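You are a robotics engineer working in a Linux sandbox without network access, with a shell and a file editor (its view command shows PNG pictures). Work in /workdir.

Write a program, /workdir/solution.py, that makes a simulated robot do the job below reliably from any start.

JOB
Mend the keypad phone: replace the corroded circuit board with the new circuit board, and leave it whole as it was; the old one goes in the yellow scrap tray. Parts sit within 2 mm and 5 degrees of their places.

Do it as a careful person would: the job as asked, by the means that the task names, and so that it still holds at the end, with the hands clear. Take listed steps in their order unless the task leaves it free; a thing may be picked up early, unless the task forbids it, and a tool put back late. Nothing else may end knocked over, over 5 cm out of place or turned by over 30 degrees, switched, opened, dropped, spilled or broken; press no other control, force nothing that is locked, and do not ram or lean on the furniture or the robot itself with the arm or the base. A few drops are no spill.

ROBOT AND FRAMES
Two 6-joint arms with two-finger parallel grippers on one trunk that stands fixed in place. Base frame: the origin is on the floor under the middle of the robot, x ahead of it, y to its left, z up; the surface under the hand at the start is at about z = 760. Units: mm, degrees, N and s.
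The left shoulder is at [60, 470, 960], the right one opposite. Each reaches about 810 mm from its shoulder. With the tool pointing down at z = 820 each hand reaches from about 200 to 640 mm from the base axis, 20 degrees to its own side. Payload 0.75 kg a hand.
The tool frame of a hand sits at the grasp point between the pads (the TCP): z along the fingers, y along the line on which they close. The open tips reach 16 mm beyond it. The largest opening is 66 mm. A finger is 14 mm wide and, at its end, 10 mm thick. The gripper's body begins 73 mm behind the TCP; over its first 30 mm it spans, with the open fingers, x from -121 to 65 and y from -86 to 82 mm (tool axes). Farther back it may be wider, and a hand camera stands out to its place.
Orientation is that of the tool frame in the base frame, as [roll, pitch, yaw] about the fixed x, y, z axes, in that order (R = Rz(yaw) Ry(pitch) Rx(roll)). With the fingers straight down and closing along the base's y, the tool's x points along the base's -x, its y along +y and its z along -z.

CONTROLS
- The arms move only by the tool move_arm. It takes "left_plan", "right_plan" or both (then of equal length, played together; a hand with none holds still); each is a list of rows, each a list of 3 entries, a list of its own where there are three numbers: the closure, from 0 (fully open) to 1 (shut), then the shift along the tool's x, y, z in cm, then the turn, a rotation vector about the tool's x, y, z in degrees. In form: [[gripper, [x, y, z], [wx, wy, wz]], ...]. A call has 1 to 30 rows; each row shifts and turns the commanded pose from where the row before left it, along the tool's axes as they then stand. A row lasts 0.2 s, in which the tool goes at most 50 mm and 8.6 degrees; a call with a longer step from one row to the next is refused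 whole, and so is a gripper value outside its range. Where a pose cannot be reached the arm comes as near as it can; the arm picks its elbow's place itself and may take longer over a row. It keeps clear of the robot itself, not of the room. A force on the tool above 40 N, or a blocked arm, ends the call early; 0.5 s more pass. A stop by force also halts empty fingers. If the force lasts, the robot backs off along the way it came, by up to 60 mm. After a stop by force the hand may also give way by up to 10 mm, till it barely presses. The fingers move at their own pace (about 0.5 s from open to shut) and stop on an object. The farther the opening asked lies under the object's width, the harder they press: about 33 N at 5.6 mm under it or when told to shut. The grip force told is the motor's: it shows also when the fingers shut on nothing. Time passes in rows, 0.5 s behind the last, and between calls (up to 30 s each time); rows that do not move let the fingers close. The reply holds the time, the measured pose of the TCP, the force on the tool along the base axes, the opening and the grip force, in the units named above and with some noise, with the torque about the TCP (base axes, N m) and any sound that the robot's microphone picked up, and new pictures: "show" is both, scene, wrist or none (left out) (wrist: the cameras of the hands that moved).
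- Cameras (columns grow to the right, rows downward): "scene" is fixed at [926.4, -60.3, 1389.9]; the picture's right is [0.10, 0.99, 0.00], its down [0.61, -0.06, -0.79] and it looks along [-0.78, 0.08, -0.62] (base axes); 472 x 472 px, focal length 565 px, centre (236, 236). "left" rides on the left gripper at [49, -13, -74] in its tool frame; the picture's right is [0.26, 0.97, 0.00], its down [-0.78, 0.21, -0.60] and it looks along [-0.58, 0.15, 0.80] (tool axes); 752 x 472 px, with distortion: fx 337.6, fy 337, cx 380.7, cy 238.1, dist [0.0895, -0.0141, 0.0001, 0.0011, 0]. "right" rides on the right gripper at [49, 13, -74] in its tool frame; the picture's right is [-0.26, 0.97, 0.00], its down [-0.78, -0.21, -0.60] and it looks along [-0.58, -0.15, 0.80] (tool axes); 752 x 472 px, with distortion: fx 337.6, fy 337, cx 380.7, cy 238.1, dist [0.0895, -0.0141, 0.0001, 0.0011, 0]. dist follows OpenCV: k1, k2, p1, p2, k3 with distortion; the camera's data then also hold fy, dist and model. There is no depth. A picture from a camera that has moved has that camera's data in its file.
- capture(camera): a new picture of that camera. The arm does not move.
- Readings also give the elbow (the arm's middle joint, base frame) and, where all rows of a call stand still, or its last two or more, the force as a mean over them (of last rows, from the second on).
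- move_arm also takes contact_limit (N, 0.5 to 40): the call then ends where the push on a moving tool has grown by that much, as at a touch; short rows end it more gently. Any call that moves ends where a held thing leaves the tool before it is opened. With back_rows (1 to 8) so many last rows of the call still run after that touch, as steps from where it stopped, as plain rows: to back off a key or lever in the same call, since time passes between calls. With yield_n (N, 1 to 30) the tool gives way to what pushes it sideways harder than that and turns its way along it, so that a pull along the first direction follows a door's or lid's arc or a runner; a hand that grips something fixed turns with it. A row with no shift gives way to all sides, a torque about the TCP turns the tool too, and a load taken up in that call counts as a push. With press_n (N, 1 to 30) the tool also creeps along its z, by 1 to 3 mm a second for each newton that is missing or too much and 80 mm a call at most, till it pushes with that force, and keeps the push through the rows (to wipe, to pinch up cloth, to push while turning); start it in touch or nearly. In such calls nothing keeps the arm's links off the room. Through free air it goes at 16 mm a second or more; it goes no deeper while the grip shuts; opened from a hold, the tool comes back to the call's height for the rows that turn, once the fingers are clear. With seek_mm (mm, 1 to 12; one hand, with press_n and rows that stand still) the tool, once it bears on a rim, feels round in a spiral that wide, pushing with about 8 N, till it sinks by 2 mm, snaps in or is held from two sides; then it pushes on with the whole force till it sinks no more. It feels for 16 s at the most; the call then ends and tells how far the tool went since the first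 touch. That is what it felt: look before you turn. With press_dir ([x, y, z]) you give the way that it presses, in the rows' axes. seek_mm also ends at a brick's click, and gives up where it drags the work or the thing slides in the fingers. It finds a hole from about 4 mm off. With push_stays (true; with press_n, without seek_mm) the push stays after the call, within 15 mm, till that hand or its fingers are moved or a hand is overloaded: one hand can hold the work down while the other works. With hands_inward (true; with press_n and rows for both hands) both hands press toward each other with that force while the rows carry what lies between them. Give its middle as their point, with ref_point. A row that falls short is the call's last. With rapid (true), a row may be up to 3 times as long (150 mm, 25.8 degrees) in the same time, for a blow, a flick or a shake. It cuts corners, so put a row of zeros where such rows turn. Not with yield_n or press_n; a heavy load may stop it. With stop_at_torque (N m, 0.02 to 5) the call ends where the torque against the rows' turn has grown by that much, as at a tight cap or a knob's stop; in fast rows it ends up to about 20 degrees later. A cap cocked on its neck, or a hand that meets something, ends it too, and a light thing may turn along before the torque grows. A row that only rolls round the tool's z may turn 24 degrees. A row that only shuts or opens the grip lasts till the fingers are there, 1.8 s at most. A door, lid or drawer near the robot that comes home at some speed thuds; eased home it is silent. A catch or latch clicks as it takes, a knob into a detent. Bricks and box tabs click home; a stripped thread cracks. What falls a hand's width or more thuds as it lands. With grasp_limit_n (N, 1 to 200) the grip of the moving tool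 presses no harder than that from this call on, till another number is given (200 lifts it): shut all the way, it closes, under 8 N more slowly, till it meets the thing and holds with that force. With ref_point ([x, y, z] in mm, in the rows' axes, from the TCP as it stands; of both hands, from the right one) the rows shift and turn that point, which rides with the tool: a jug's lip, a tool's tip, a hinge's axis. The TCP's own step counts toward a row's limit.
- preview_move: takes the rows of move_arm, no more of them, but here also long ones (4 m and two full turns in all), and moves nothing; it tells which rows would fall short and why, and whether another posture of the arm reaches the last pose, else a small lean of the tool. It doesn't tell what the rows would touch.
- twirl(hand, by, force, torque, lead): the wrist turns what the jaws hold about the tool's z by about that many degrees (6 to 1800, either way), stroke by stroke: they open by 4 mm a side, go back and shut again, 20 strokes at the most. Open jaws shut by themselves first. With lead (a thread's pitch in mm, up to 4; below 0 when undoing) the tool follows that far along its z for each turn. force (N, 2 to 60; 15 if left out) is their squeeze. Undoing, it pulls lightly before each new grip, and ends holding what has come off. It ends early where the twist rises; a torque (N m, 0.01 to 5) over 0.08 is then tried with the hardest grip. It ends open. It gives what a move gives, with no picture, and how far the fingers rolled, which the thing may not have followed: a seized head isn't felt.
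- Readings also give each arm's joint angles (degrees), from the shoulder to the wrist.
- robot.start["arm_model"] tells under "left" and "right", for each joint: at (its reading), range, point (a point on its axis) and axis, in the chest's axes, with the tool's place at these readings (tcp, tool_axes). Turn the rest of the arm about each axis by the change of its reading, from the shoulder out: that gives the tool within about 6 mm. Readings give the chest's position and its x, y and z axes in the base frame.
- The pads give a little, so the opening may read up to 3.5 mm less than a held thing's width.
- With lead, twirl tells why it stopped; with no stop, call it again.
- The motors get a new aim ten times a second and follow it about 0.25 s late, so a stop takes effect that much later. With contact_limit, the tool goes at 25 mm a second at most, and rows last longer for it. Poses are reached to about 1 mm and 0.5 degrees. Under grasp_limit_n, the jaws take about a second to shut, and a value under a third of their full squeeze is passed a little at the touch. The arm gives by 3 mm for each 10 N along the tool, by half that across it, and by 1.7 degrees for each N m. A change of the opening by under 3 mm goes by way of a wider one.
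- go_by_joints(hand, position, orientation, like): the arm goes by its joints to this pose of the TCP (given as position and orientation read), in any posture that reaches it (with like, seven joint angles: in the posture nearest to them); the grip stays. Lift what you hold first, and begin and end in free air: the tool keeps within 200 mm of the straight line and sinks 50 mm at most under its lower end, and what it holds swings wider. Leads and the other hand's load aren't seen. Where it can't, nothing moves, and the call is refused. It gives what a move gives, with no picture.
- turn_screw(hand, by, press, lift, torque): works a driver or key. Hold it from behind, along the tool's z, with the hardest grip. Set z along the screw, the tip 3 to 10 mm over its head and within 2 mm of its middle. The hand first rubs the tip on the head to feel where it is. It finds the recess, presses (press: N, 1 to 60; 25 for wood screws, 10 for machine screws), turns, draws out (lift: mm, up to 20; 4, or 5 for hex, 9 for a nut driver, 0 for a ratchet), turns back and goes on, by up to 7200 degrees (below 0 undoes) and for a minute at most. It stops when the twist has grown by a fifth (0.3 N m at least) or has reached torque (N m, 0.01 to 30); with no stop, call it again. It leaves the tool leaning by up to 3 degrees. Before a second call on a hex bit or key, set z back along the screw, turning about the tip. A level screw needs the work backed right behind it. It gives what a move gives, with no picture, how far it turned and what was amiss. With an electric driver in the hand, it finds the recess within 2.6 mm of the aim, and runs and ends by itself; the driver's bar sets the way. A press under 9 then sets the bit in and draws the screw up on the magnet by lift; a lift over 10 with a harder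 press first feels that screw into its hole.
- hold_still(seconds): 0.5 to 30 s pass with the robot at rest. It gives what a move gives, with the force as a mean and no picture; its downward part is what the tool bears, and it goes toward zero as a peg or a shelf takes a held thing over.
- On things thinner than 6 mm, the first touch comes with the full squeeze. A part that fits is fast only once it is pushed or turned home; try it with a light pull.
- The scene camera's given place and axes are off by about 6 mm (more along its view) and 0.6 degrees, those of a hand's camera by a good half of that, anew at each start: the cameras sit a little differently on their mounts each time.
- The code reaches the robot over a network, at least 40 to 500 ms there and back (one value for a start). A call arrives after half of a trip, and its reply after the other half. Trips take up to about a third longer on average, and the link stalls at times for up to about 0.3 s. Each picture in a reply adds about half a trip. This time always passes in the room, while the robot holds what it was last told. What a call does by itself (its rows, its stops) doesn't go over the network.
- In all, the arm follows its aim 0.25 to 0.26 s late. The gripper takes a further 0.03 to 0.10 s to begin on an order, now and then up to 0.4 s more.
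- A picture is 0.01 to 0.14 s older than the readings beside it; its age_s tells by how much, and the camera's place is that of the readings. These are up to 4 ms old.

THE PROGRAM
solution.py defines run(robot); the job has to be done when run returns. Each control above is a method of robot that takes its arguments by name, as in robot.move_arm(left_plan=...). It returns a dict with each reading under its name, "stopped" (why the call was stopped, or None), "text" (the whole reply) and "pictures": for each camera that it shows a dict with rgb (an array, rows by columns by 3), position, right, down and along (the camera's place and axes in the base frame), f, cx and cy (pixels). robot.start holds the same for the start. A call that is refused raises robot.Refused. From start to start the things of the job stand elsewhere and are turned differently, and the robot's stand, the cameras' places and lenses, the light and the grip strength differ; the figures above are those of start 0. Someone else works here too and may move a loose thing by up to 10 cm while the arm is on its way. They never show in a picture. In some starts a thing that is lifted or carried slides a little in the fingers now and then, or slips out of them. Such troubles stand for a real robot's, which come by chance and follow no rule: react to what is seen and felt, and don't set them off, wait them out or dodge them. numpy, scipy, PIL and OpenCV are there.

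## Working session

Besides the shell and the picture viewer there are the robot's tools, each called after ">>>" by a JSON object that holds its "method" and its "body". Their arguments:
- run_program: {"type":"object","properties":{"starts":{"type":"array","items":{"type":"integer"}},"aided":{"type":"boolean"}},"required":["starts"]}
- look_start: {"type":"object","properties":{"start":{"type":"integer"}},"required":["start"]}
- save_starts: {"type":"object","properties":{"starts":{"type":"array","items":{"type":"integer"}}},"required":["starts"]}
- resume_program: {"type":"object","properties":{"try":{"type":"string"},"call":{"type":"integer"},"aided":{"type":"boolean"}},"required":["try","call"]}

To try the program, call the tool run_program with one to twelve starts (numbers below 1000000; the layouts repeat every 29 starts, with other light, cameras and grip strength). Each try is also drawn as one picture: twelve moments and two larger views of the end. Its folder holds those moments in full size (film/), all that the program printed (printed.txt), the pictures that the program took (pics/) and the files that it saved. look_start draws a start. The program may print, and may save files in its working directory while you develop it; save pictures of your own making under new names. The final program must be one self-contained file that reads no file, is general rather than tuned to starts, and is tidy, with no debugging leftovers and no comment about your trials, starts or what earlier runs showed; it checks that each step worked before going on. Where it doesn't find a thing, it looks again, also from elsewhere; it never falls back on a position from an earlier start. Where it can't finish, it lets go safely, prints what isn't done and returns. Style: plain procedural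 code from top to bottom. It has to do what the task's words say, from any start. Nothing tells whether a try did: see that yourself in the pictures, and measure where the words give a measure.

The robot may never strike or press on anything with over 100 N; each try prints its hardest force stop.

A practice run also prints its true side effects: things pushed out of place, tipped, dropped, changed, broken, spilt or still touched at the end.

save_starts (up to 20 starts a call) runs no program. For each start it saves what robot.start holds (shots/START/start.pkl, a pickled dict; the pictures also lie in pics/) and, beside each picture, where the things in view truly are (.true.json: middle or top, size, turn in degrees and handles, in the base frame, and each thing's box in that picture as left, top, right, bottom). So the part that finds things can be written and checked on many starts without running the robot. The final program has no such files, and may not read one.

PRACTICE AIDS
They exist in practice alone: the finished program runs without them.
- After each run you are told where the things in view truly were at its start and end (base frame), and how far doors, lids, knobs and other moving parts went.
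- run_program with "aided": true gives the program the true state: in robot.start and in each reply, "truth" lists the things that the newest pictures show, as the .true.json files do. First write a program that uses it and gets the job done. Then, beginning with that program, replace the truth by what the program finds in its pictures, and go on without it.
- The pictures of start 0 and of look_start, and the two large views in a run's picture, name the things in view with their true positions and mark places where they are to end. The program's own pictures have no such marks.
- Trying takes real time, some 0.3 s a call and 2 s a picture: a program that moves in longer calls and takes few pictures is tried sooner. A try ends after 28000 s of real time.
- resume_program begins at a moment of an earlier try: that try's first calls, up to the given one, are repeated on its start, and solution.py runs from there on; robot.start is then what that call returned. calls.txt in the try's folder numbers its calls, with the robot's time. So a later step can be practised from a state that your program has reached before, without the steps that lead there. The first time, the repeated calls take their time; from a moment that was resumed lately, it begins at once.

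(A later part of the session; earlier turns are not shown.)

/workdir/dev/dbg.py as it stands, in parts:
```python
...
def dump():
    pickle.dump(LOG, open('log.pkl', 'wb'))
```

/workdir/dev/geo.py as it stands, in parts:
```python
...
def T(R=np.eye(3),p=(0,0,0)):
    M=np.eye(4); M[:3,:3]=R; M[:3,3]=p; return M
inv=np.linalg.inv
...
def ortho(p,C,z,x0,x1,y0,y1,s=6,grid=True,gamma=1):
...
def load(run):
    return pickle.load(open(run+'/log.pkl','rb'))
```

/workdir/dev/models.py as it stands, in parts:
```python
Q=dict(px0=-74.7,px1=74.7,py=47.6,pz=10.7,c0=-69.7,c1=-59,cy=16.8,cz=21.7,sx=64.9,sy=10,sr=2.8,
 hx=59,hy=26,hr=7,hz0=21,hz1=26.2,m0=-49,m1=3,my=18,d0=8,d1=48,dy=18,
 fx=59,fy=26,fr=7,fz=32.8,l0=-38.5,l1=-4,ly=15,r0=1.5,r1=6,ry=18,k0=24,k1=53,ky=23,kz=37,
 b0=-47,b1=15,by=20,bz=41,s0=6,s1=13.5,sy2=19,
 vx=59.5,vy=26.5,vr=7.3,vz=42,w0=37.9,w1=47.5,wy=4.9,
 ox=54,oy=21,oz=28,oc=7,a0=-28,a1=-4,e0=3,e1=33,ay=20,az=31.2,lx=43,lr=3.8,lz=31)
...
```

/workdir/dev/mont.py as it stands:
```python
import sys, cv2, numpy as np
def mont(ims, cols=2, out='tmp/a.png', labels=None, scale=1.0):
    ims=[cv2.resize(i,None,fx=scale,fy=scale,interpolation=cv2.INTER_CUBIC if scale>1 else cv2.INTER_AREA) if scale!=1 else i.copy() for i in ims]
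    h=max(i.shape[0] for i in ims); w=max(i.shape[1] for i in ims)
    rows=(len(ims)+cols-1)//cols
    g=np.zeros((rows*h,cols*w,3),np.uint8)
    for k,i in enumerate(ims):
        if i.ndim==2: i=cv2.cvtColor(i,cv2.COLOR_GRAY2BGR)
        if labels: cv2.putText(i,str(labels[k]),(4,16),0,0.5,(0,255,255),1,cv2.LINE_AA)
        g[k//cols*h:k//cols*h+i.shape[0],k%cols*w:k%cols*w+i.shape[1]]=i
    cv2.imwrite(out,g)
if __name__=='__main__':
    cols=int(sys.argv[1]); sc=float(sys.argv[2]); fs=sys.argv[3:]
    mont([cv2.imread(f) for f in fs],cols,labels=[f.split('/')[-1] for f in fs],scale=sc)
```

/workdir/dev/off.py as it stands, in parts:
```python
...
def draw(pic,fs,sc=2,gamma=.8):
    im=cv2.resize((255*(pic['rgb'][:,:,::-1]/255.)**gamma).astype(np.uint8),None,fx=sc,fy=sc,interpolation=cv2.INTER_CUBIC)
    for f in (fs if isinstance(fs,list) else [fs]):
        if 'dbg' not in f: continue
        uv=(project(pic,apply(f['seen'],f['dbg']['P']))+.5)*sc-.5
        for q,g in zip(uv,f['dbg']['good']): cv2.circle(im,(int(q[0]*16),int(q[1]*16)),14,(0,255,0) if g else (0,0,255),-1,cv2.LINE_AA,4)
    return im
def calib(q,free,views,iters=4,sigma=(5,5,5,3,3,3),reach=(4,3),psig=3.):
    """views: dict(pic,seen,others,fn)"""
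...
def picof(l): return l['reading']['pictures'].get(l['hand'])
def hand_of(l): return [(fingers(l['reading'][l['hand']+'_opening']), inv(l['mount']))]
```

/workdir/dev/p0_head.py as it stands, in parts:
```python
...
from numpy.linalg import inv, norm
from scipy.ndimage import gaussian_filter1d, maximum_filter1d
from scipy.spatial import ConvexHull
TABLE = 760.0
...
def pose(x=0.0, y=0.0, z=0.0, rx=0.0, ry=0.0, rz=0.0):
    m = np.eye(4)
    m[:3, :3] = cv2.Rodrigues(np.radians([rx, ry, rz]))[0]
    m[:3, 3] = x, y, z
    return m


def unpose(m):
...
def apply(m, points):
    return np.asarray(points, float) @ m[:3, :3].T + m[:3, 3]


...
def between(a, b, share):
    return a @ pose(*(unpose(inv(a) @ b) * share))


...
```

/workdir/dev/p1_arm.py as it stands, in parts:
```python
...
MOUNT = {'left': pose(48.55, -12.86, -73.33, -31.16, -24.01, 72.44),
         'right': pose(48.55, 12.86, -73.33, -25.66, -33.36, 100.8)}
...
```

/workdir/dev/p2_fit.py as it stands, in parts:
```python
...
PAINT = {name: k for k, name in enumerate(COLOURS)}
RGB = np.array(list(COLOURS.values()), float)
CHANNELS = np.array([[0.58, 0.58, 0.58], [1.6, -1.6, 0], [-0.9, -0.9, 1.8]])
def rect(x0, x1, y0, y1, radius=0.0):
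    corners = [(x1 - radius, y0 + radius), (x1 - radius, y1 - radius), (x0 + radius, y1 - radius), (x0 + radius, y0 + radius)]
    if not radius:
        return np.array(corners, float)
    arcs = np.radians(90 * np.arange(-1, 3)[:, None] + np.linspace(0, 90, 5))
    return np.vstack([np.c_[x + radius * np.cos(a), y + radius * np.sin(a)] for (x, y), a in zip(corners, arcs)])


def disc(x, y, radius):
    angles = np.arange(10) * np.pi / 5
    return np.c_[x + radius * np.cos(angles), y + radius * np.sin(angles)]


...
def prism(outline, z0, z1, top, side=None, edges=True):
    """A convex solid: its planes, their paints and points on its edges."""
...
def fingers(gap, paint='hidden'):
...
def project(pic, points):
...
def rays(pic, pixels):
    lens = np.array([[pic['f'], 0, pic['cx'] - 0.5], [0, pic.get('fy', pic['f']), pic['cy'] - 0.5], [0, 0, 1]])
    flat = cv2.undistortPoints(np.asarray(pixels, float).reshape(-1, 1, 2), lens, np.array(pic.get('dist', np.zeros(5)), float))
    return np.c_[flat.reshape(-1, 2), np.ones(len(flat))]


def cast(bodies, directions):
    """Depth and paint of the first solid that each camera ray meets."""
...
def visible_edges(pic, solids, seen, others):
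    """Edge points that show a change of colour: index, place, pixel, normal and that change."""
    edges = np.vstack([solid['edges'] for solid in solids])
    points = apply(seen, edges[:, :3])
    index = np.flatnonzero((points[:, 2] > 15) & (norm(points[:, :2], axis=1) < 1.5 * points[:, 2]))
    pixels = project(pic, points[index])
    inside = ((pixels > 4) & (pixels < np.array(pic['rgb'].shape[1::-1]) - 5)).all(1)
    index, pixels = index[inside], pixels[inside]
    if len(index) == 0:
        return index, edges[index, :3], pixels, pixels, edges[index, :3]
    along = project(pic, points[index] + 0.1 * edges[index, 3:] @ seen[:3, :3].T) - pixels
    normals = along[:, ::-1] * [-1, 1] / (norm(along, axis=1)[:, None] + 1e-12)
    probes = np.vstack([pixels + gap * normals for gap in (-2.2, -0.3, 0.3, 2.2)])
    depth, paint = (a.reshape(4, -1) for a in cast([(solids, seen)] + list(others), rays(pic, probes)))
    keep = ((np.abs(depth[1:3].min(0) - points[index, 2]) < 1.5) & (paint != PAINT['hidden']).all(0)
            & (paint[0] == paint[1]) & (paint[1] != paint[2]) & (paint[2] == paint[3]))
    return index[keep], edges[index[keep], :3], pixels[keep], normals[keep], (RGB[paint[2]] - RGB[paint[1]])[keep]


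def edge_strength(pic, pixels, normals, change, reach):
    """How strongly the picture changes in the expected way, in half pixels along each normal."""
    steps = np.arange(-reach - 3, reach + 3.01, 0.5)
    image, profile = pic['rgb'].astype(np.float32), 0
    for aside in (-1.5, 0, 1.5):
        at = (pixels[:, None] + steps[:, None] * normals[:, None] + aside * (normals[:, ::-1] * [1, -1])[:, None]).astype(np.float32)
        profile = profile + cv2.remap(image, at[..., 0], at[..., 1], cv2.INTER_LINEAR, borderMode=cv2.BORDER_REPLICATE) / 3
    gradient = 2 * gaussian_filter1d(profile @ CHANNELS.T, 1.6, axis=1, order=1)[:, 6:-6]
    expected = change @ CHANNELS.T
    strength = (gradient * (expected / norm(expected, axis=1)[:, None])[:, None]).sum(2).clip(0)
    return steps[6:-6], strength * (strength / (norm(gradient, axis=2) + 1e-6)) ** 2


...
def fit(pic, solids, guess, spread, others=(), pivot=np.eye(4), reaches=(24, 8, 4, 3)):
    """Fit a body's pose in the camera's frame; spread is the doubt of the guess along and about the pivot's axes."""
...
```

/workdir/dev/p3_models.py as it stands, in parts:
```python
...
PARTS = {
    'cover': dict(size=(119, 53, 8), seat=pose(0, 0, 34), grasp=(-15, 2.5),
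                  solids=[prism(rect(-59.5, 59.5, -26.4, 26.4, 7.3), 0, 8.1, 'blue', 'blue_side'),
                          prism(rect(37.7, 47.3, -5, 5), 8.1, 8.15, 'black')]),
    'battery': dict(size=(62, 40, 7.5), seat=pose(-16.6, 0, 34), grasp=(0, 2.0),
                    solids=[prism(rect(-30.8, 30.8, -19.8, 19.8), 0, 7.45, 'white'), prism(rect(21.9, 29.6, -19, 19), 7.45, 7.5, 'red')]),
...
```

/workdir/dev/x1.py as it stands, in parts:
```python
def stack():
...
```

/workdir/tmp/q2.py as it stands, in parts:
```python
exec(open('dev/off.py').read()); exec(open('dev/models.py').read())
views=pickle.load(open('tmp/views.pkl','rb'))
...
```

View /workdir/tmp/a.png

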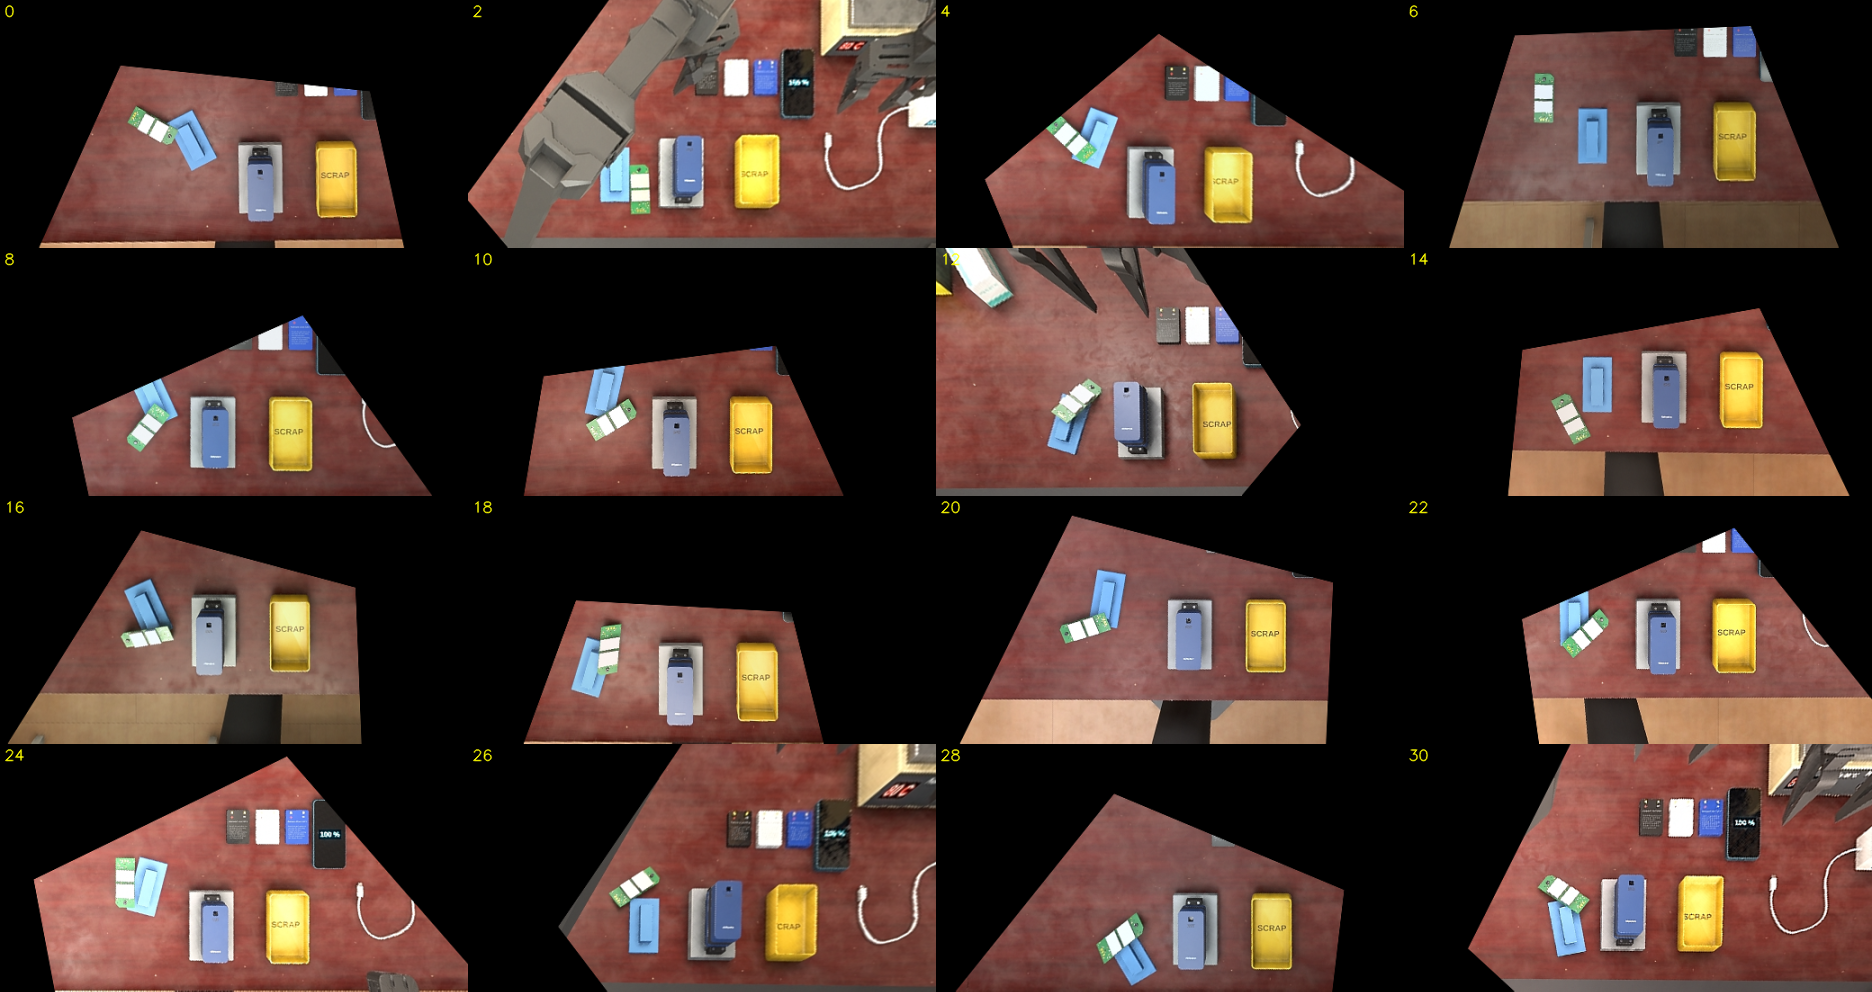

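```bash
cd /workdir; cat > tmp/q5.py <<'EOF'
exec(open('dev/off.py').read())
S=[1,3,6,10,13,16,17,18,22,24,26,28]
ims=[]
for s in S:
    L=load(f'runs/023_start{s}')
    for h in ('left','right'):
        out=[]
        for tag in ('rest','rest40','survey'):
            l=[l for l in L if l['tag']==tag and l['hand']==h][0]; pic=picof(l); m=MOUNT[h]; o=l['reading'][h+'_opening']
            f=max((fit(pic, fingers(o, 'dark'), inv(m @ pose(z=d)), [2.5, 2.5, 4, .3, .3, .3], pivot=m, reaches=(30, 10, 4, 3)) for d in (-8, 0, 8)), key=lambda f: f['count'])
            out.append('%s %.2f'%(unpose(inv(m)@inv(f['seen']))[:3].round(1),f['share']))
            if s in(3,17) and tag!='survey':
                uv=np.stack(np.meshgrid(np.arange(0,752,2),np.arange(0,472,2)),-1)
                d,p=cast([(fingers(o),f['seen'])],rays(pic,uv)); mk=cv2.resize((d<1e8).reshape(uv.shape[:2]).astype(np.uint8),(752,472))
                im=draw(pic,f,1); im[mk>0,0]=np.minimum(255,im[mk>0,0].astype(int)+70); ims.append(im)
        print(s,h[0],' | '.join(out))
mont(ims,4,scale=.62)
EOF
python3 tmp/q5.py
```

```text
1 l [-3.8 -0.5 -6.6] 0.99 | [-3.8 -0.5 -5.6] 0.99 | [-3.7 -0.6 -6.4] 0.89
1 r [2.9 2.8 4.9] 0.85 | [2.7 3.1 4.6] 0.93 | [2.9 3.  4.5] 0.86
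3 l [ 0.4 -1.5 -1.2] 0.86 | [ 0.3 -1.7  0.6] 0.91 | [ 0.3 -1.6 -0.9] 0.90
3 r [ 0.1 -2.3 -4. ] 0.88 | [ 0.  -2.1 -4.1] 0.94 | [ 0.1 -2.2 -4.6] 0.95
6 l [ 0.5 -1.9 -8.3] 0.96 | [ 0.5 -1.6 -8.6] 0.99 | [ 0.5 -1.8 -8.5] 0.95
6 r [ 2.1 -3.6 -2. ] 0.98 | [ 1.8 -3.6 -1.5] 0.92 | [ 2.1 -3.6 -1.9] 0.72
10 l [-0.6  2.9 -6.5] 0.77 | [-0.7  2.9 -6. ] 0.90 | [-0.8  3.  -7. ] 0.82
10 r [-5.4  2.8 -7. ] 0.85 | [-5.4  3.  -7.2] 0.90 | [-5.3  3.  -7. ] 0.88
13 l [3.6 0.4 3.5] 0.95 | [3.7 0.5 3.7] 0.99 | [3.7 0.3 4. ] 0.85
13 r [-2.1  1.5 -2.5] 0.85 | [-2.   1.4 -1.3] 0.88 | [-2.1  1.5 -2. ] 0.79
16 l [-1.8 -3.5  6. ] 0.83 | [-1.9 -3.5  6.6] 0.93 | [-1.6 -3.8  7. ] 0.74
16 r [ 0.3 -0.4 -0.3] 0.90 | [ 0.2  0.1 -1.4] 0.96 | [ 0.1 -0.1 -0.9] 0.94
17 l [ 1.6 -1.7 -4.4] 0.93 | [ 1.4 -1.7 -3.9] 0.97 | [ 1.4 -1.9 -3.8] 0.87
17 r [ 0.9  2.4 -5.2] 0.97 | [ 0.9  2.7 -4.9] 0.94 | [ 1.   2.5 -5.2] 0.80
18 l [-1.  -1.3  4.3] 0.85 | [-1.  -0.9  3.7] 0.88 | [-0.9 -1.2  3.9] 0.81
18 r [ 3.2  2.2 -2.9] 0.86 | [ 3.2  2.4 -3.2] 0.96 | [ 3.3  2.4 -3.3] 0.89
22 l [0.8 2.6 2.1] 0.94 | [0.7 2.7 2.6] 0.98 | [0.6 2.7 2. ] 0.93
22 r [-0.  -2.9 -7.8] 0.98 | [-0.1 -2.9 -6.8] 0.91 | [ 0.  -2.9 -7.7] 0.73
24 l [-0.3  0.4 -3.6] 0.87 | [-0.4  0.6 -4.2] 0.99 | [-0.3  0.3 -3.6] 0.83
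24 r [ 0.9 -1.   1.4] 0.87 | [ 0.8 -0.7  1.4] 0.94 | [ 0.9 -1.   1.3] 0.97
26 l [ 3.2 -2.4  2.4] 0.96 | [ 3.1 -2.3  2.6] 0.99 | [ 3.2 -2.4  2.4] 0.86
26 r [-1.9 -1.   6.7] 0.93 | [-1.8 -0.7  5.9] 0.90 | [-1.9 -0.8  5.8] 0.90
28 l [-1.3  0.7 -0.2] 0.98 | [-1.5  0.8  0.2] 0.98 | [-1.4  0.7  0.2] 0.93
28 r [-0.4 -2.4 -0.4] 0.93 | [-0.5 -2.3 -0.2] 0.93 | [-0.6 -2.4  0.1] 0.80
```

View /workdir/tmp/a.png

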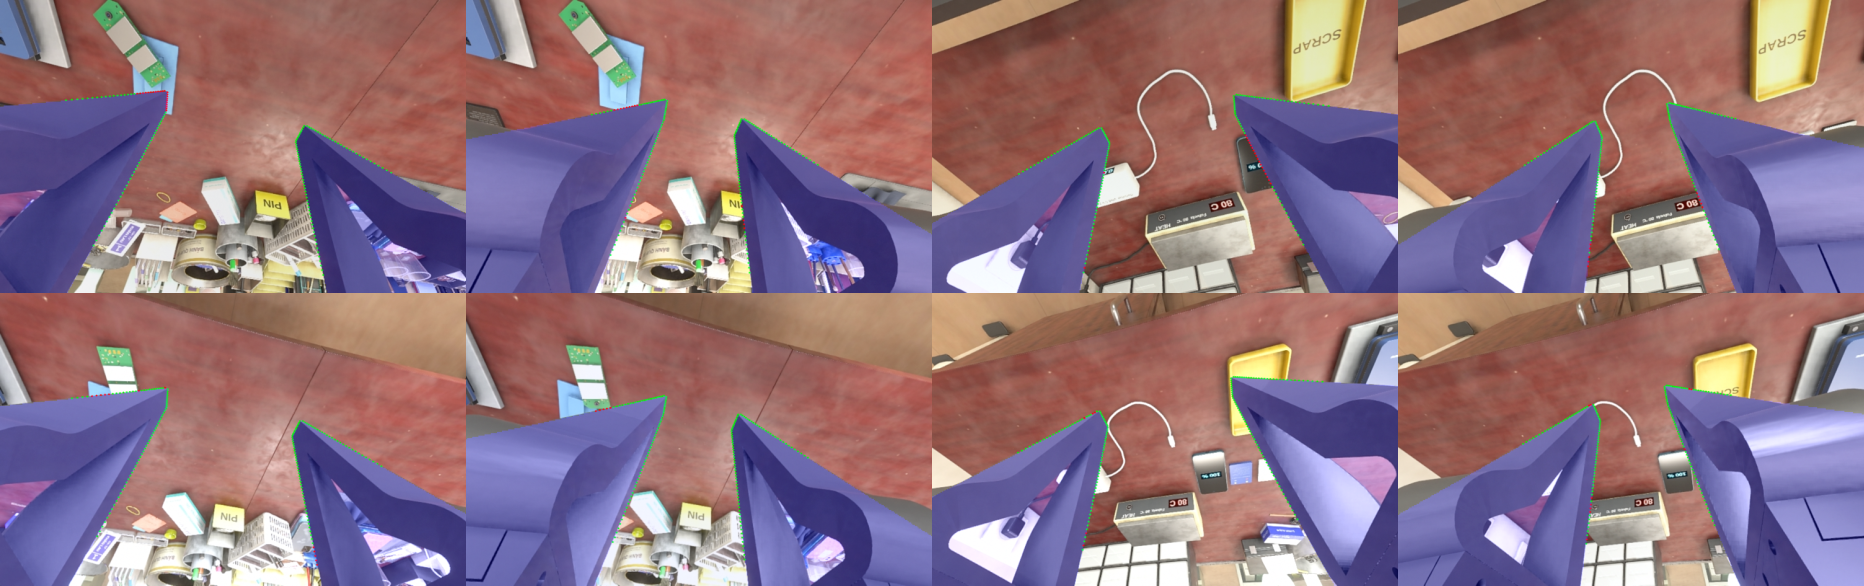

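```bash
cd /workdir; cat > tmp/q6.py <<'EOF'
exec(open('dev/off.py').read())
def calibrate_from(L,h):
    out=[]
    for tag in ('rest','rest40'):
        l=[l for l in L if l['tag']==tag and l['hand']==h][0]; pic=picof(l); m=MOUNT[h]; o=l['reading'][h+'_opening']
        f=max((fit(pic, fingers(o, 'dark'), inv(m @ pose(z=d)), [2.5, 2.5, 4, .3, .3, .3], pivot=m, reaches=(30, 10, 4, 3)) for d in (-8, 0, 8)), key=lambda f: f['count'])
        out.append(inv(f['seen']))
    return between(out[0],out[1],.5)
S=[1,3,6,10,13,16,17,18,22,24,26,28]
D={}
for s in S:
    L=load(f'runs/023_start{s}'); M={h:calibrate_from(L,h) for h in ('left','right')}
    for l in L: l['mount']=M[l['hand']]
    D[s]=L
pickle.dump(D,open('tmp/D.pkl','wb'))
ims=[]
for s in (13,24,17):
    L=D[s]; T=L[0]['truth']; l=[l for l in L if l['tag']=='board'][0]; b=T['new circuit board']
    g=pose(*b['centre'],rz=b['yaw']+90)@pose(z=-2.5)
    f=fit(picof(l),PARTS['new board']['solids'],inv(l['tool']@l['mount'])@g,(15,15,15,8,8,8),hand_of(l),reaches=(70,30,10,4,3))
    print(f['share'],unpose(inv(g)@l['tool']@l['mount']@f['seen']))
    if s==13:
        ims.append(ortho(picof(l),inv(f['seen']),4,-100,60,-45,45,6)); ims.append(ortho(picof(l),inv(f['seen']),1.5,-100,60,-45,45,6))
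        ims.append(ortho(picof(l),inv(f['seen']),-7,-100,60,-45,45,6))
l=[l for l in D[3] if l['tag']=='tray'][0]
ims.append(cv2.resize(picof(l)['rgb'][:330,200:600,::-1],None,fx=1.6,fy=1.6))
mont(ims,2)
EOF
python3 tmp/q6.py
```

```text
0.7402597402597403 [ 6.24 -0.11 -5.85  1.4  -3.45 -0.3 ]
0.7635135135135135 [-1.91  3.17  2.77  4.17  2.53 -2.26]
0.7608695652173914 [ -0.59  13.19  -0.53 -13.41   3.42   2.38]
```

View /workdir/tmp/a.png

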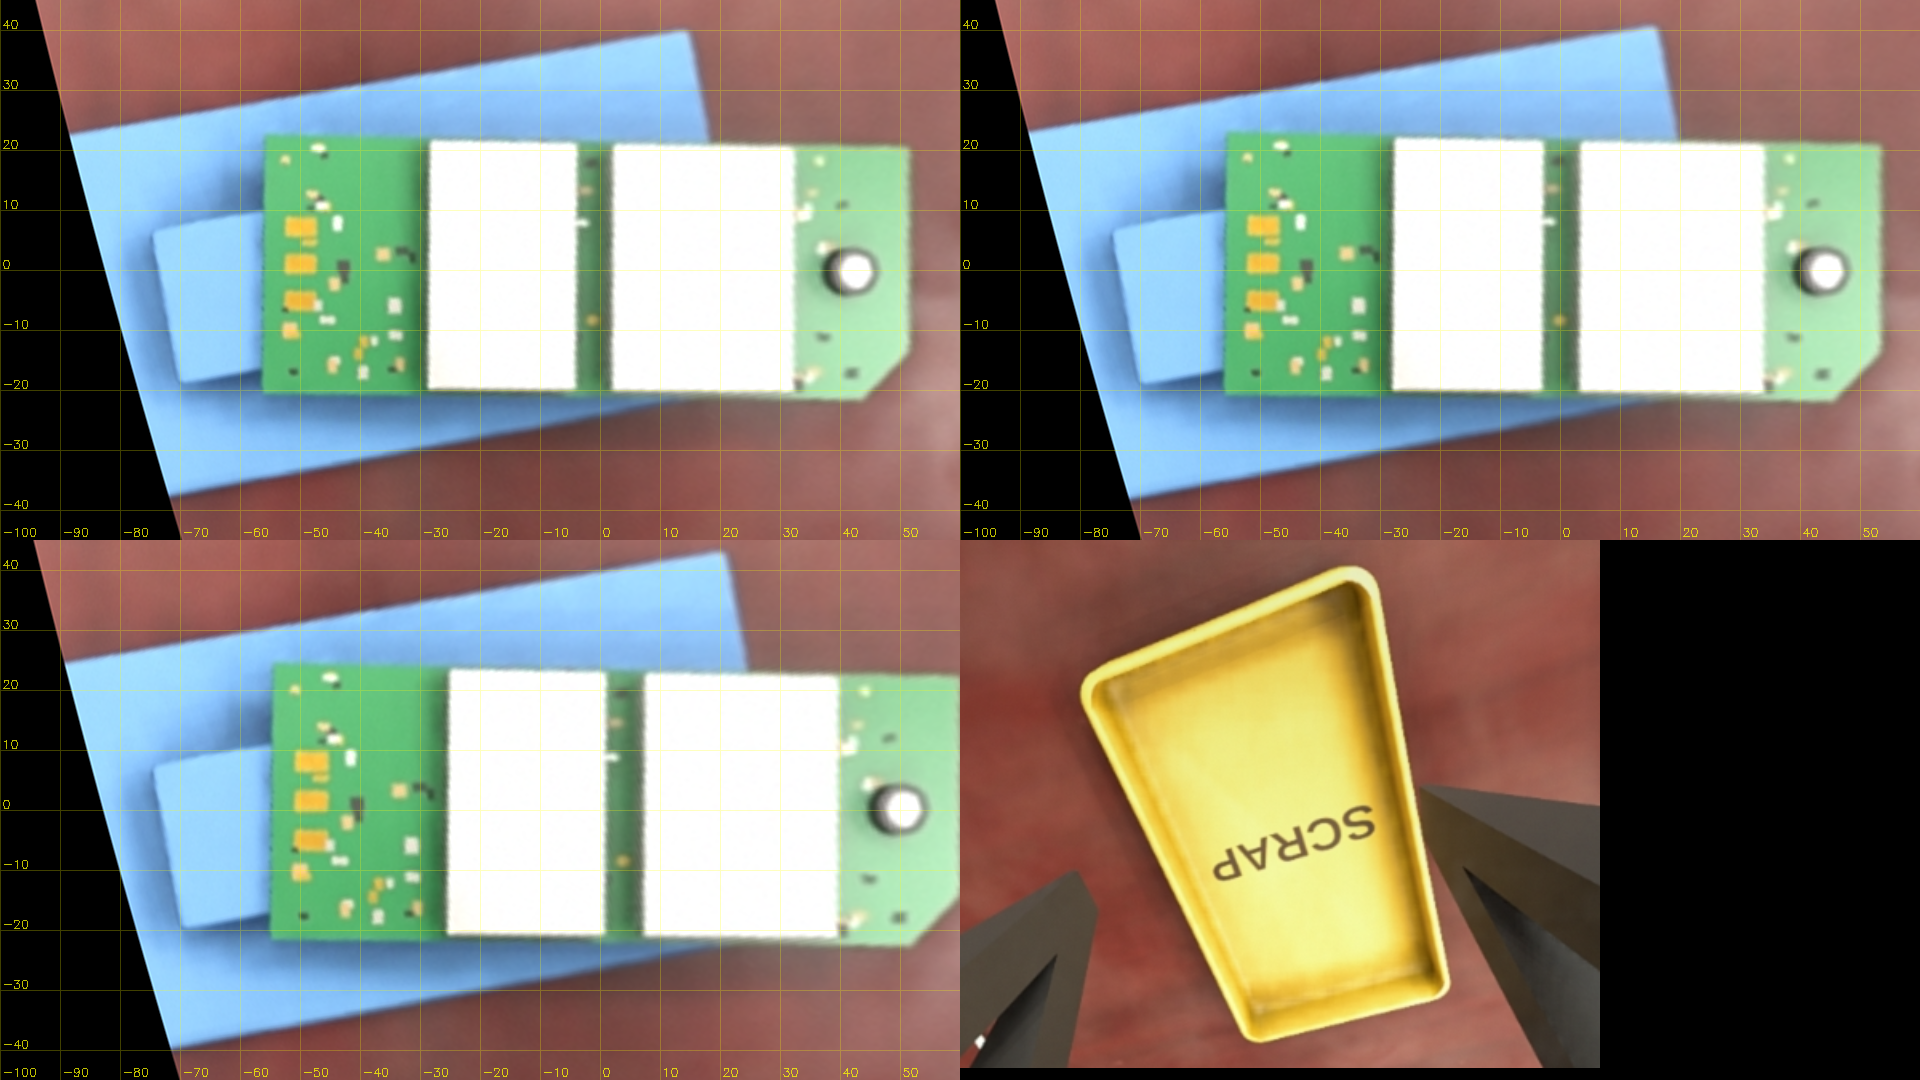

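```bash
cd /workdir; python3 - <<'EOF'
s=open('dev/p2_fit.py').read()
a=s.index("    keep = ((np.abs(depth"); b=s.index("def edge_strength")
s=s[:a]+'''    change, step = (RGB[paint[3]] - RGB[paint[0]]) @ CHANNELS.T, (RGB[paint[2]] - RGB[paint[1]]) @ CHANNELS.T
    part = (step * change).sum(1) / ((change ** 2).sum(1) + 1e-9)
    keep = (np.abs(depth[1:3].min(0) - points[index, 2]) < 1.5) & (paint != PAINT['hidden']).all(0) & (np.abs(part - 1) < 0.35)
    return index[keep], edges[index[keep], :3], pixels[keep], normals[keep], change[keep]


'''+s[b:]
s=s.replace("""    expected = change @ CHANNELS.T
    strength = (gradient * (expected / norm(expected, axis=1)[:, None])[:, None]).sum(2).clip(0)""","""    strength = (gradient * (change / norm(change, axis=1)[:, None])[:, None]).sum(2).clip(0)""")
s+='''

def unfold(pic, camera, xs, ys, z, blind=()):
    """The picture laid out on a level plane (rows along x), and which cells it truly shows."""
    grid = np.stack(np.meshgrid(xs, ys, [z], indexing='ij'), -1)[:, :, 0]
    points = apply(inv(camera), grid)
    known = norm(points[..., :2], axis=2) < 1.4 * points[..., 2]
    points[~known] = 0, 0, 1
    pixels = project(pic, points).astype(np.float32)
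    known &= ((pixels > 1) & (pixels < np.array(pic['rgb'].shape[1::-1]) - 2)).all(2)
    known[known] = cast(blind, points[known] / points[known, 2:])[0] > 1e8
    image = cv2.remap(cv2.blur(pic['rgb'], (3, 3)), pixels[..., 0], pixels[..., 1], cv2.INTER_LINEAR)
    return image.astype(np.float32), cv2.erode(known.astype(np.uint8), np.ones((5, 5))) > 0


def likely_places(pic, camera, thing, foot, blind, cell=2.5, count=4):
    """Places on a level plane where the picture is most like the thing seen from above."""
    length, width, height = thing['size']
    xs, ys = (np.arange(-int(side / 2 / cell + 4), int(side / 2 / cell + 4) + 1) * cell for side in (length, width))
    grid = np.stack(np.meshgrid(xs / 1e4, ys / 1e4, [1.0], indexing='ij'), -1).reshape(-1, 3)
    paints = cast([(thing['solids'], pose(z=1e4, rx=180))], grid * [1, -1, 1])[1].reshape(len(xs), len(ys))
    pattern = cv2.GaussianBlur((RGB[paints] @ CHANNELS.T).astype(np.float32), (0, 0), 0.7)
    xs, ys = np.arange(120, 800, cell), np.arange(-650, 650, cell)
    image, known = unfold(pic, camera, xs, ys, foot + height, blind)
    if known.sum() < 500:
        return []
    image[~known] = np.median(image[known], 0)
    image = (image @ CHANNELS.T).astype(np.float32)
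    best, angle = np.zeros(known.shape), np.zeros(known.shape)
    size = int(norm(pattern.shape[:2])) // 2 * 2 + 1
    for yaw in range(0, 360, 10):
        turn = cv2.getRotationMatrix2D((pattern.shape[1] // 2, pattern.shape[0] // 2), yaw, 1)
        turn[:, 2] += size // 2 - np.array(pattern.shape[1::-1]) // 2
        kernel = cv2.warpAffine(pattern - pattern.mean((0, 1)), turn, (size, size))
        area = cv2.warpAffine(np.ones(pattern.shape[:2], np.float32), turn, (size, size))
        match = sum(cv2.filter2D(image[..., k], -1, kernel[..., k]) for k in range(3))
        spread = cv2.filter2D((image ** 2).sum(2), -1, area) - (cv2.filter2D(image, -1, area) ** 2).sum(2) / area.sum()
        score = match / norm(kernel) / np.sqrt(spread.clip(0) + 0.1 * norm(kernel) ** 2)
        angle[score > best], best = yaw, np.maximum(score, best)
    rows, columns = np.nonzero((best == maximum_filter(best, 13)) & (best > 0.35))
    order = np.argsort(-best[rows, columns])[:count]
    return [pose(xs[i], ys[j], foot, rz=angle[i, j]) for i, j in zip(rows[order], columns[order])]
'''
open('dev/p2_fit.py','w').write(s)
s=open('dev/p0_head.py').read()
s=s.replace("gaussian_filter1d, maximum_filter1d","gaussian_filter1d, maximum_filter, maximum_filter1d")
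open('dev/p0_head.py','w').write(s)
s=open('dev/models.py').read()
s+='''
Q.update(nx=53.8,ny=20.95,nz=1.5,nc=7.5,na0=-28,na1=-4,ne0=3,ne1=33,nay=20.4,naz=4.6,nlx=42.6,nlr=4,nlz=4.5,
  rx=60,ry_=32,rz=4,bx=45,by_=13,bz_=11,tx=75,ty=42.5,tz=22,tz0=8,tr=8)
def m_new(q):
    x,y,c=q['nx'],q['ny'],q['nc']
    return [prism(np.array([[x,c-y],[x,y],[-x,y],[-x,-y],[x-c,-y]],float),0,q['nz'],'green'),
            prism(rect(q['na0'],q['na1'],-q['nay'],q['nay']),q['nz'],q['naz'],'white','green'), prism(rect(q['ne0'],q['ne1'],-q['nay'],q['nay']),q['nz'],q['naz'],'white','green'),
            prism(disc(q['nlx'],0,q['nlr']),q['nz'],q['nlz'],'dark')]
def m_rest(q):
    return [prism(rect(-q['rx'],q['rx'],-q['ry_'],q['ry_']),0,q['rz'],'sky'),prism(rect(-q['bx'],q['bx'],-q['by_'],q['by_']),q['rz'],q['bz_'],'sky')]
def m_tray(q):
    return [prism(rect(-q['tx'],q['tx'],-q['ty'],q['ty'],q['tr']),q['tz0'],q['tz'],'yellow')]
'''
open('dev/models.py','w').write(s)
EOF
cat > tmp/q7.py <<'EOF'
exec(open('dev/off.py').read()); exec(open('dev/models.py').read())
D=pickle.load(open('tmp/D.pkl','rb'))
import time
new=dict(size=(108,42,5),solids=m_new(Q)); rest=dict(size=(120,64,5),solids=m_rest(Q)); tray=dict(size=(150,85,22),solids=m_tray(Q))
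views=[]; tv=[]; rv=[]
for s,L in D.items():
    T=L[0]['truth']; b=T['new circuit board']; r=T['board rest']
    g=pose(*b['centre'],rz=b['yaw']+90); gr=pose(*r['centre'],rz=r['yaw']+90)
    for l in [l for l in L if l['tag']=='board']:
        pic=picof(l); cam=l['tool']@l['mount']; t=time.time()
        c=likely_places(pic,cam,new,TABLE+3,hand_of(l)); t=time.time()-t
        f=max((fit(pic,new['solids'],inv(cam)@p@pose(rz=a),(6,6,12,10,8,6),hand_of(l),reaches=(40,16,6,3)) for p in c[:1] for a in (0,180)),key=lambda f:f['count'])
        gg=cam@f['seen']; p=pose(*(gg[:3,3]-g[:3,3]+[0,0,-2.5]))@gr
        fr=fit(pic,rest['solids'],inv(cam)@p,(10,10,10,4,4,4),hand_of(l)+[(new['solids'],f['seen'])],reaches=(40,16,6,3))
        f2=fit(pic,new['solids'],f['seen'],(3,3,6,5,5,3),hand_of(l)+[(rest['solids'],fr['seen'])],reaches=(10,4,3))
        print(s,'%.1fs'%t,len(c),unpose(inv(g)@c[0])[[0,1,5]].round(0),'%.2f %.2f %.2f'%(f['share'],fr['share'],f2['share']),f2['count'],unpose(inv(g)@cam@f2['seen']).round(1),unpose(inv(f['seen'])@f2['seen']).round(1))
        views.append(dict(pic=pic,seen=f2['seen'],others=hand_of(l)+[(rest['solids'],fr['seen'])]))
        rv.append(dict(pic=pic,seen=fr['seen'],others=hand_of(l)+[(new['solids'],f2['seen'])]))
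    l=[l for l in L if l['tag']=='tray'][0]; pic=picof(l); cam=l['tool']@l['mount']
    c=likely_places(pic,cam,tray,TABLE,hand_of(l))
    f=fit(pic,tray['solids'],inv(cam)@c[0],(8,8,12,5,5,6),hand_of(l),reaches=(40,16,6,3)); tv.append(dict(pic=pic,seen=f['seen'],others=hand_of(l)))
    print('   tray %.2f'%f['share'])
pickle.dump((views,rv,tv),open('tmp/v3.pkl','wb'))
EOF
python3 tmp/q7.py
```

```text
1 3.4s 4 [-2.  9.  7.] 0.70 1.00 0.85 157 [-4.9 10.3 -2.1  9.4 11.9  3.7] [-0.9  0.3  0.6  1.9  2.1 -0.1]
1 3.9s 3 [260. -47.  -3.] 0.40 0.26 0.39 64 [254.9 -51.3  -6.1   3.8  -6.3 168.9] [-0.2  2.3 -0.1  0.9  0.1 -2.9]
   tray 0.89
3 4.2s 3 [  0. -12.   4.] 0.78 1.00 0.92 165 [-2.6 -9.5 -4.1 -9.2  4.5  0.3] [-0.4 -0.   0.7 -0.7  0.3 -0.1]
3 3.5s 3 [ -3. -12.   4.] 0.68 1.00 0.89 159 [-4.9 -7.9 -4.6 -9.1  4.9  0.5] [-0.1  0.1  0.2 -0.3  0.2 -0.1]
   tray 0.97
6 4.2s 4 [ 6. -1.  1.] 0.94 1.00 0.93 157 [ 7.2 -2.1 -0.8  3.3 -3.7  1.6] [ 0.   0.  -0.1  0.3 -0.1  0. ]
6 3.8s 4 [ 3. -4.  1.] 0.83 1.00 0.84 160 [ 4.1 -3.9 -2.3  3.3 -3.4  1.6] [ 0.   0.  -0.   0.2 -0.1  0. ]
   tray 1.00
10 4.2s 3 [-2.  4. -1.] 0.92 1.00 0.90 160 [-0.7  4.4 -3.5  1.3  1.9  1.3] [-0.2  0.1  0.5 -0.1  0.3  0. ]
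10 4.3s 3 [-2.  4. -1.] 0.88 1.00 0.86 153 [-0.   3.5 -4.4  1.   1.8  1.2] [-0.1  0.1  0.3 -0.1  0.2  0. ]
   tray 0.96
13 4.2s 2 [ 7.  2. -3.] 0.66 0.99 0.79 142 [ 3.2  0.1 -3.8 -0.5 -2.  -1.3] [-0.5  0.2  1.2 -0.4  0.6 -0.5]
13 4.2s 1 [ 5.  2. -3.] 0.52 0.65 0.76 136 [ 1.8  0.1 -4.3  0.1 -1.6 -1.5] [-2.7 -1.4  6.3  1.3  3.9  0.4]
   tray 0.98
16 4.2s 2 [ 0. 11.  8.] 0.87 1.00 0.88 185 [ -1.8  10.5  -1.5 -12.    4.6   7.4] [-1.9 -0.7  2.2 -1.6  0.5  0.3]
16 3.1s 2 [5. 8. 8.] 0.85 1.00 0.82 172 [  1.    5.4  -0.6 -12.8   4.6   7.9] [-1.1 -0.4  1.2 -1.3  0.4  0.2]
   tray 0.99
17 3.6s 3 [-2. 14.  3.] 0.71 1.00 0.77 161 [ -0.2  13.1  -4.6 -12.1   2.9   1.9] [-0.3 -0.8  0.6  2.1  0.1 -0.4]
17 3.7s 2 [ 1. 16. 13.] 0.68 1.00 0.76 161 [  1.4  11.8  -4.9 -12.    3.2   2. ] [-0.  -0.   0.1 -0.4 -0.1 -0.2]
   tray 0.99
18 3.3s 3 [-2. -1.  5.] 0.83 1.00 0.96 202 [ -2.8  -1.   -2.8 -19.7   2.1   1.8] [-0.  -0.   0.1 -0.1  0.1  0. ]
18 3.7s 4 [-2.  2.  5.] 0.80 1.00 0.92 194 [ -1.5   0.1  -2.8 -20.    2.1   1.6] [-0.  -0.1  0.1 -0.1  0.  -0. ]
   tray 0.96
22 4.0s 4 [ 9. -4.  2.] 0.81 1.00 0.91 157 [ 7.4 -2.1 -2.9  8.7  5.7 -1.6] [-0.2  0.   0.3  0.1  0.1  0. ]
22 3.1s 4 [ 7. -6.  2.] 0.80 1.00 0.89 150 [ 5.5 -3.8 -3.1  8.5  5.9 -1.6] [-0.1 -0.   0.1 -0.1 -0.   0.1]
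   tray 1.00
24 4.3s 4 [-0.  4.  0.] 0.82 0.99 0.90 150 [-1.5  3.4 -1.4  5.8  1.7 -2.1] [-0.3  0.4  0.7  2.1  0.3  0.4]
24 4.1s 4 [-0.  2.  0.] 0.80 1.00 0.89 148 [-0.   2.9 -2.7  5.8  1.1 -2. ] [-0.1  0.3  0.2  2.1 -0.   0.5]
   tray 0.91
26 4.0s 4 [-1.  4. -4.] 0.96 1.00 0.96 171 [ 0.5  2.3 -3.1 -5.2  0.1 -0.3] [ 0.   0.  -0.  -0.1  0.   0. ]
26 4.2s 2 [ 1.  2. -4.] 0.88 1.00 0.88 157 [ 0.9  1.  -2.7 -5.3  0.1 -0.4] [-0.  -0.   0.  -0.1  0.   0. ]
   tray 0.92
28 4.3s 4 [1. 5. 1.] 0.84 1.00 0.84 178 [ -0.9   4.4  -2.7 -17.7   4.   -1.6] [-0.1 -0.2  0.2  0.2  0.2  0.1]
28 3.8s 2 [1. 5. 1.] 0.70 1.00 0.77 163 [ -1.    3.9  -3.1 -17.    4.   -1.7] [-0.1 -0.7  0.4  1.5  0.5  0.5]
   tray 0.99
```

```bash
cd /workdir; cat > tmp/q8.py <<'EOF'
exec(open('dev/off.py').read()); exec(open('dev/models.py').read())
views,rv,tv=pickle.load(open('tmp/v3.pkl','rb'))
views.pop(1)
for v in views: v['fn']=m_new
for v in tv: v['fn']=m_tray
q,fs=calib(Q,['ny','na0','na1','ne0','ne1','nay','naz','nlx','nlr','nlz','nc'],views,4,reach=(6,4,3))
q2,ft=calib(Q,['ty','tr','tz0'],tv,3,reach=(6,4,3))
mont([draw(views[k]['pic'],fs[k],3)[100:1000,850:1450] for k in (4,8,12)],3)
EOF
python3 tmp/q8.py
```

```text
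ny=21.25(0.04), na0=-27.58(0.06), na1=-3.74(0.08), ne0=2.28(0.09), ne1=32.04(0.10), nay=19.95(0.04), naz=4.56(0.08), nlx=42.80(0.13), nlr=4.02(0.08), nlz=3.91(0.22), nc=8.28(0.11)
share [0.92 0.98 0.99 1.   1.   1.   1.   0.98 0.96 0.98 0.98 0.94 0.93 0.99 1.   0.99 0.99 0.99 0.97 0.99 1.   0.98 0.97] rms [0.45 0.29 0.3  0.25 0.28 0.26 0.26 0.46 0.44 0.33 0.32 0.51 0.45 0.36 0.38 0.18 0.2  0.36 0.38 0.36 0.29 0.35 0.37]
ty=42.74(0.05), tr=8.38(0.19), tz0=9.33(1.54)
share [0.85 0.98 1.   0.96 0.98 0.98 0.99 0.98 1.   0.88 0.99 0.99] rms [0.46 0.32 0.14 0.23 0.14 0.39 0.15 0.31 0.1  0.3  0.25 0.16]
```

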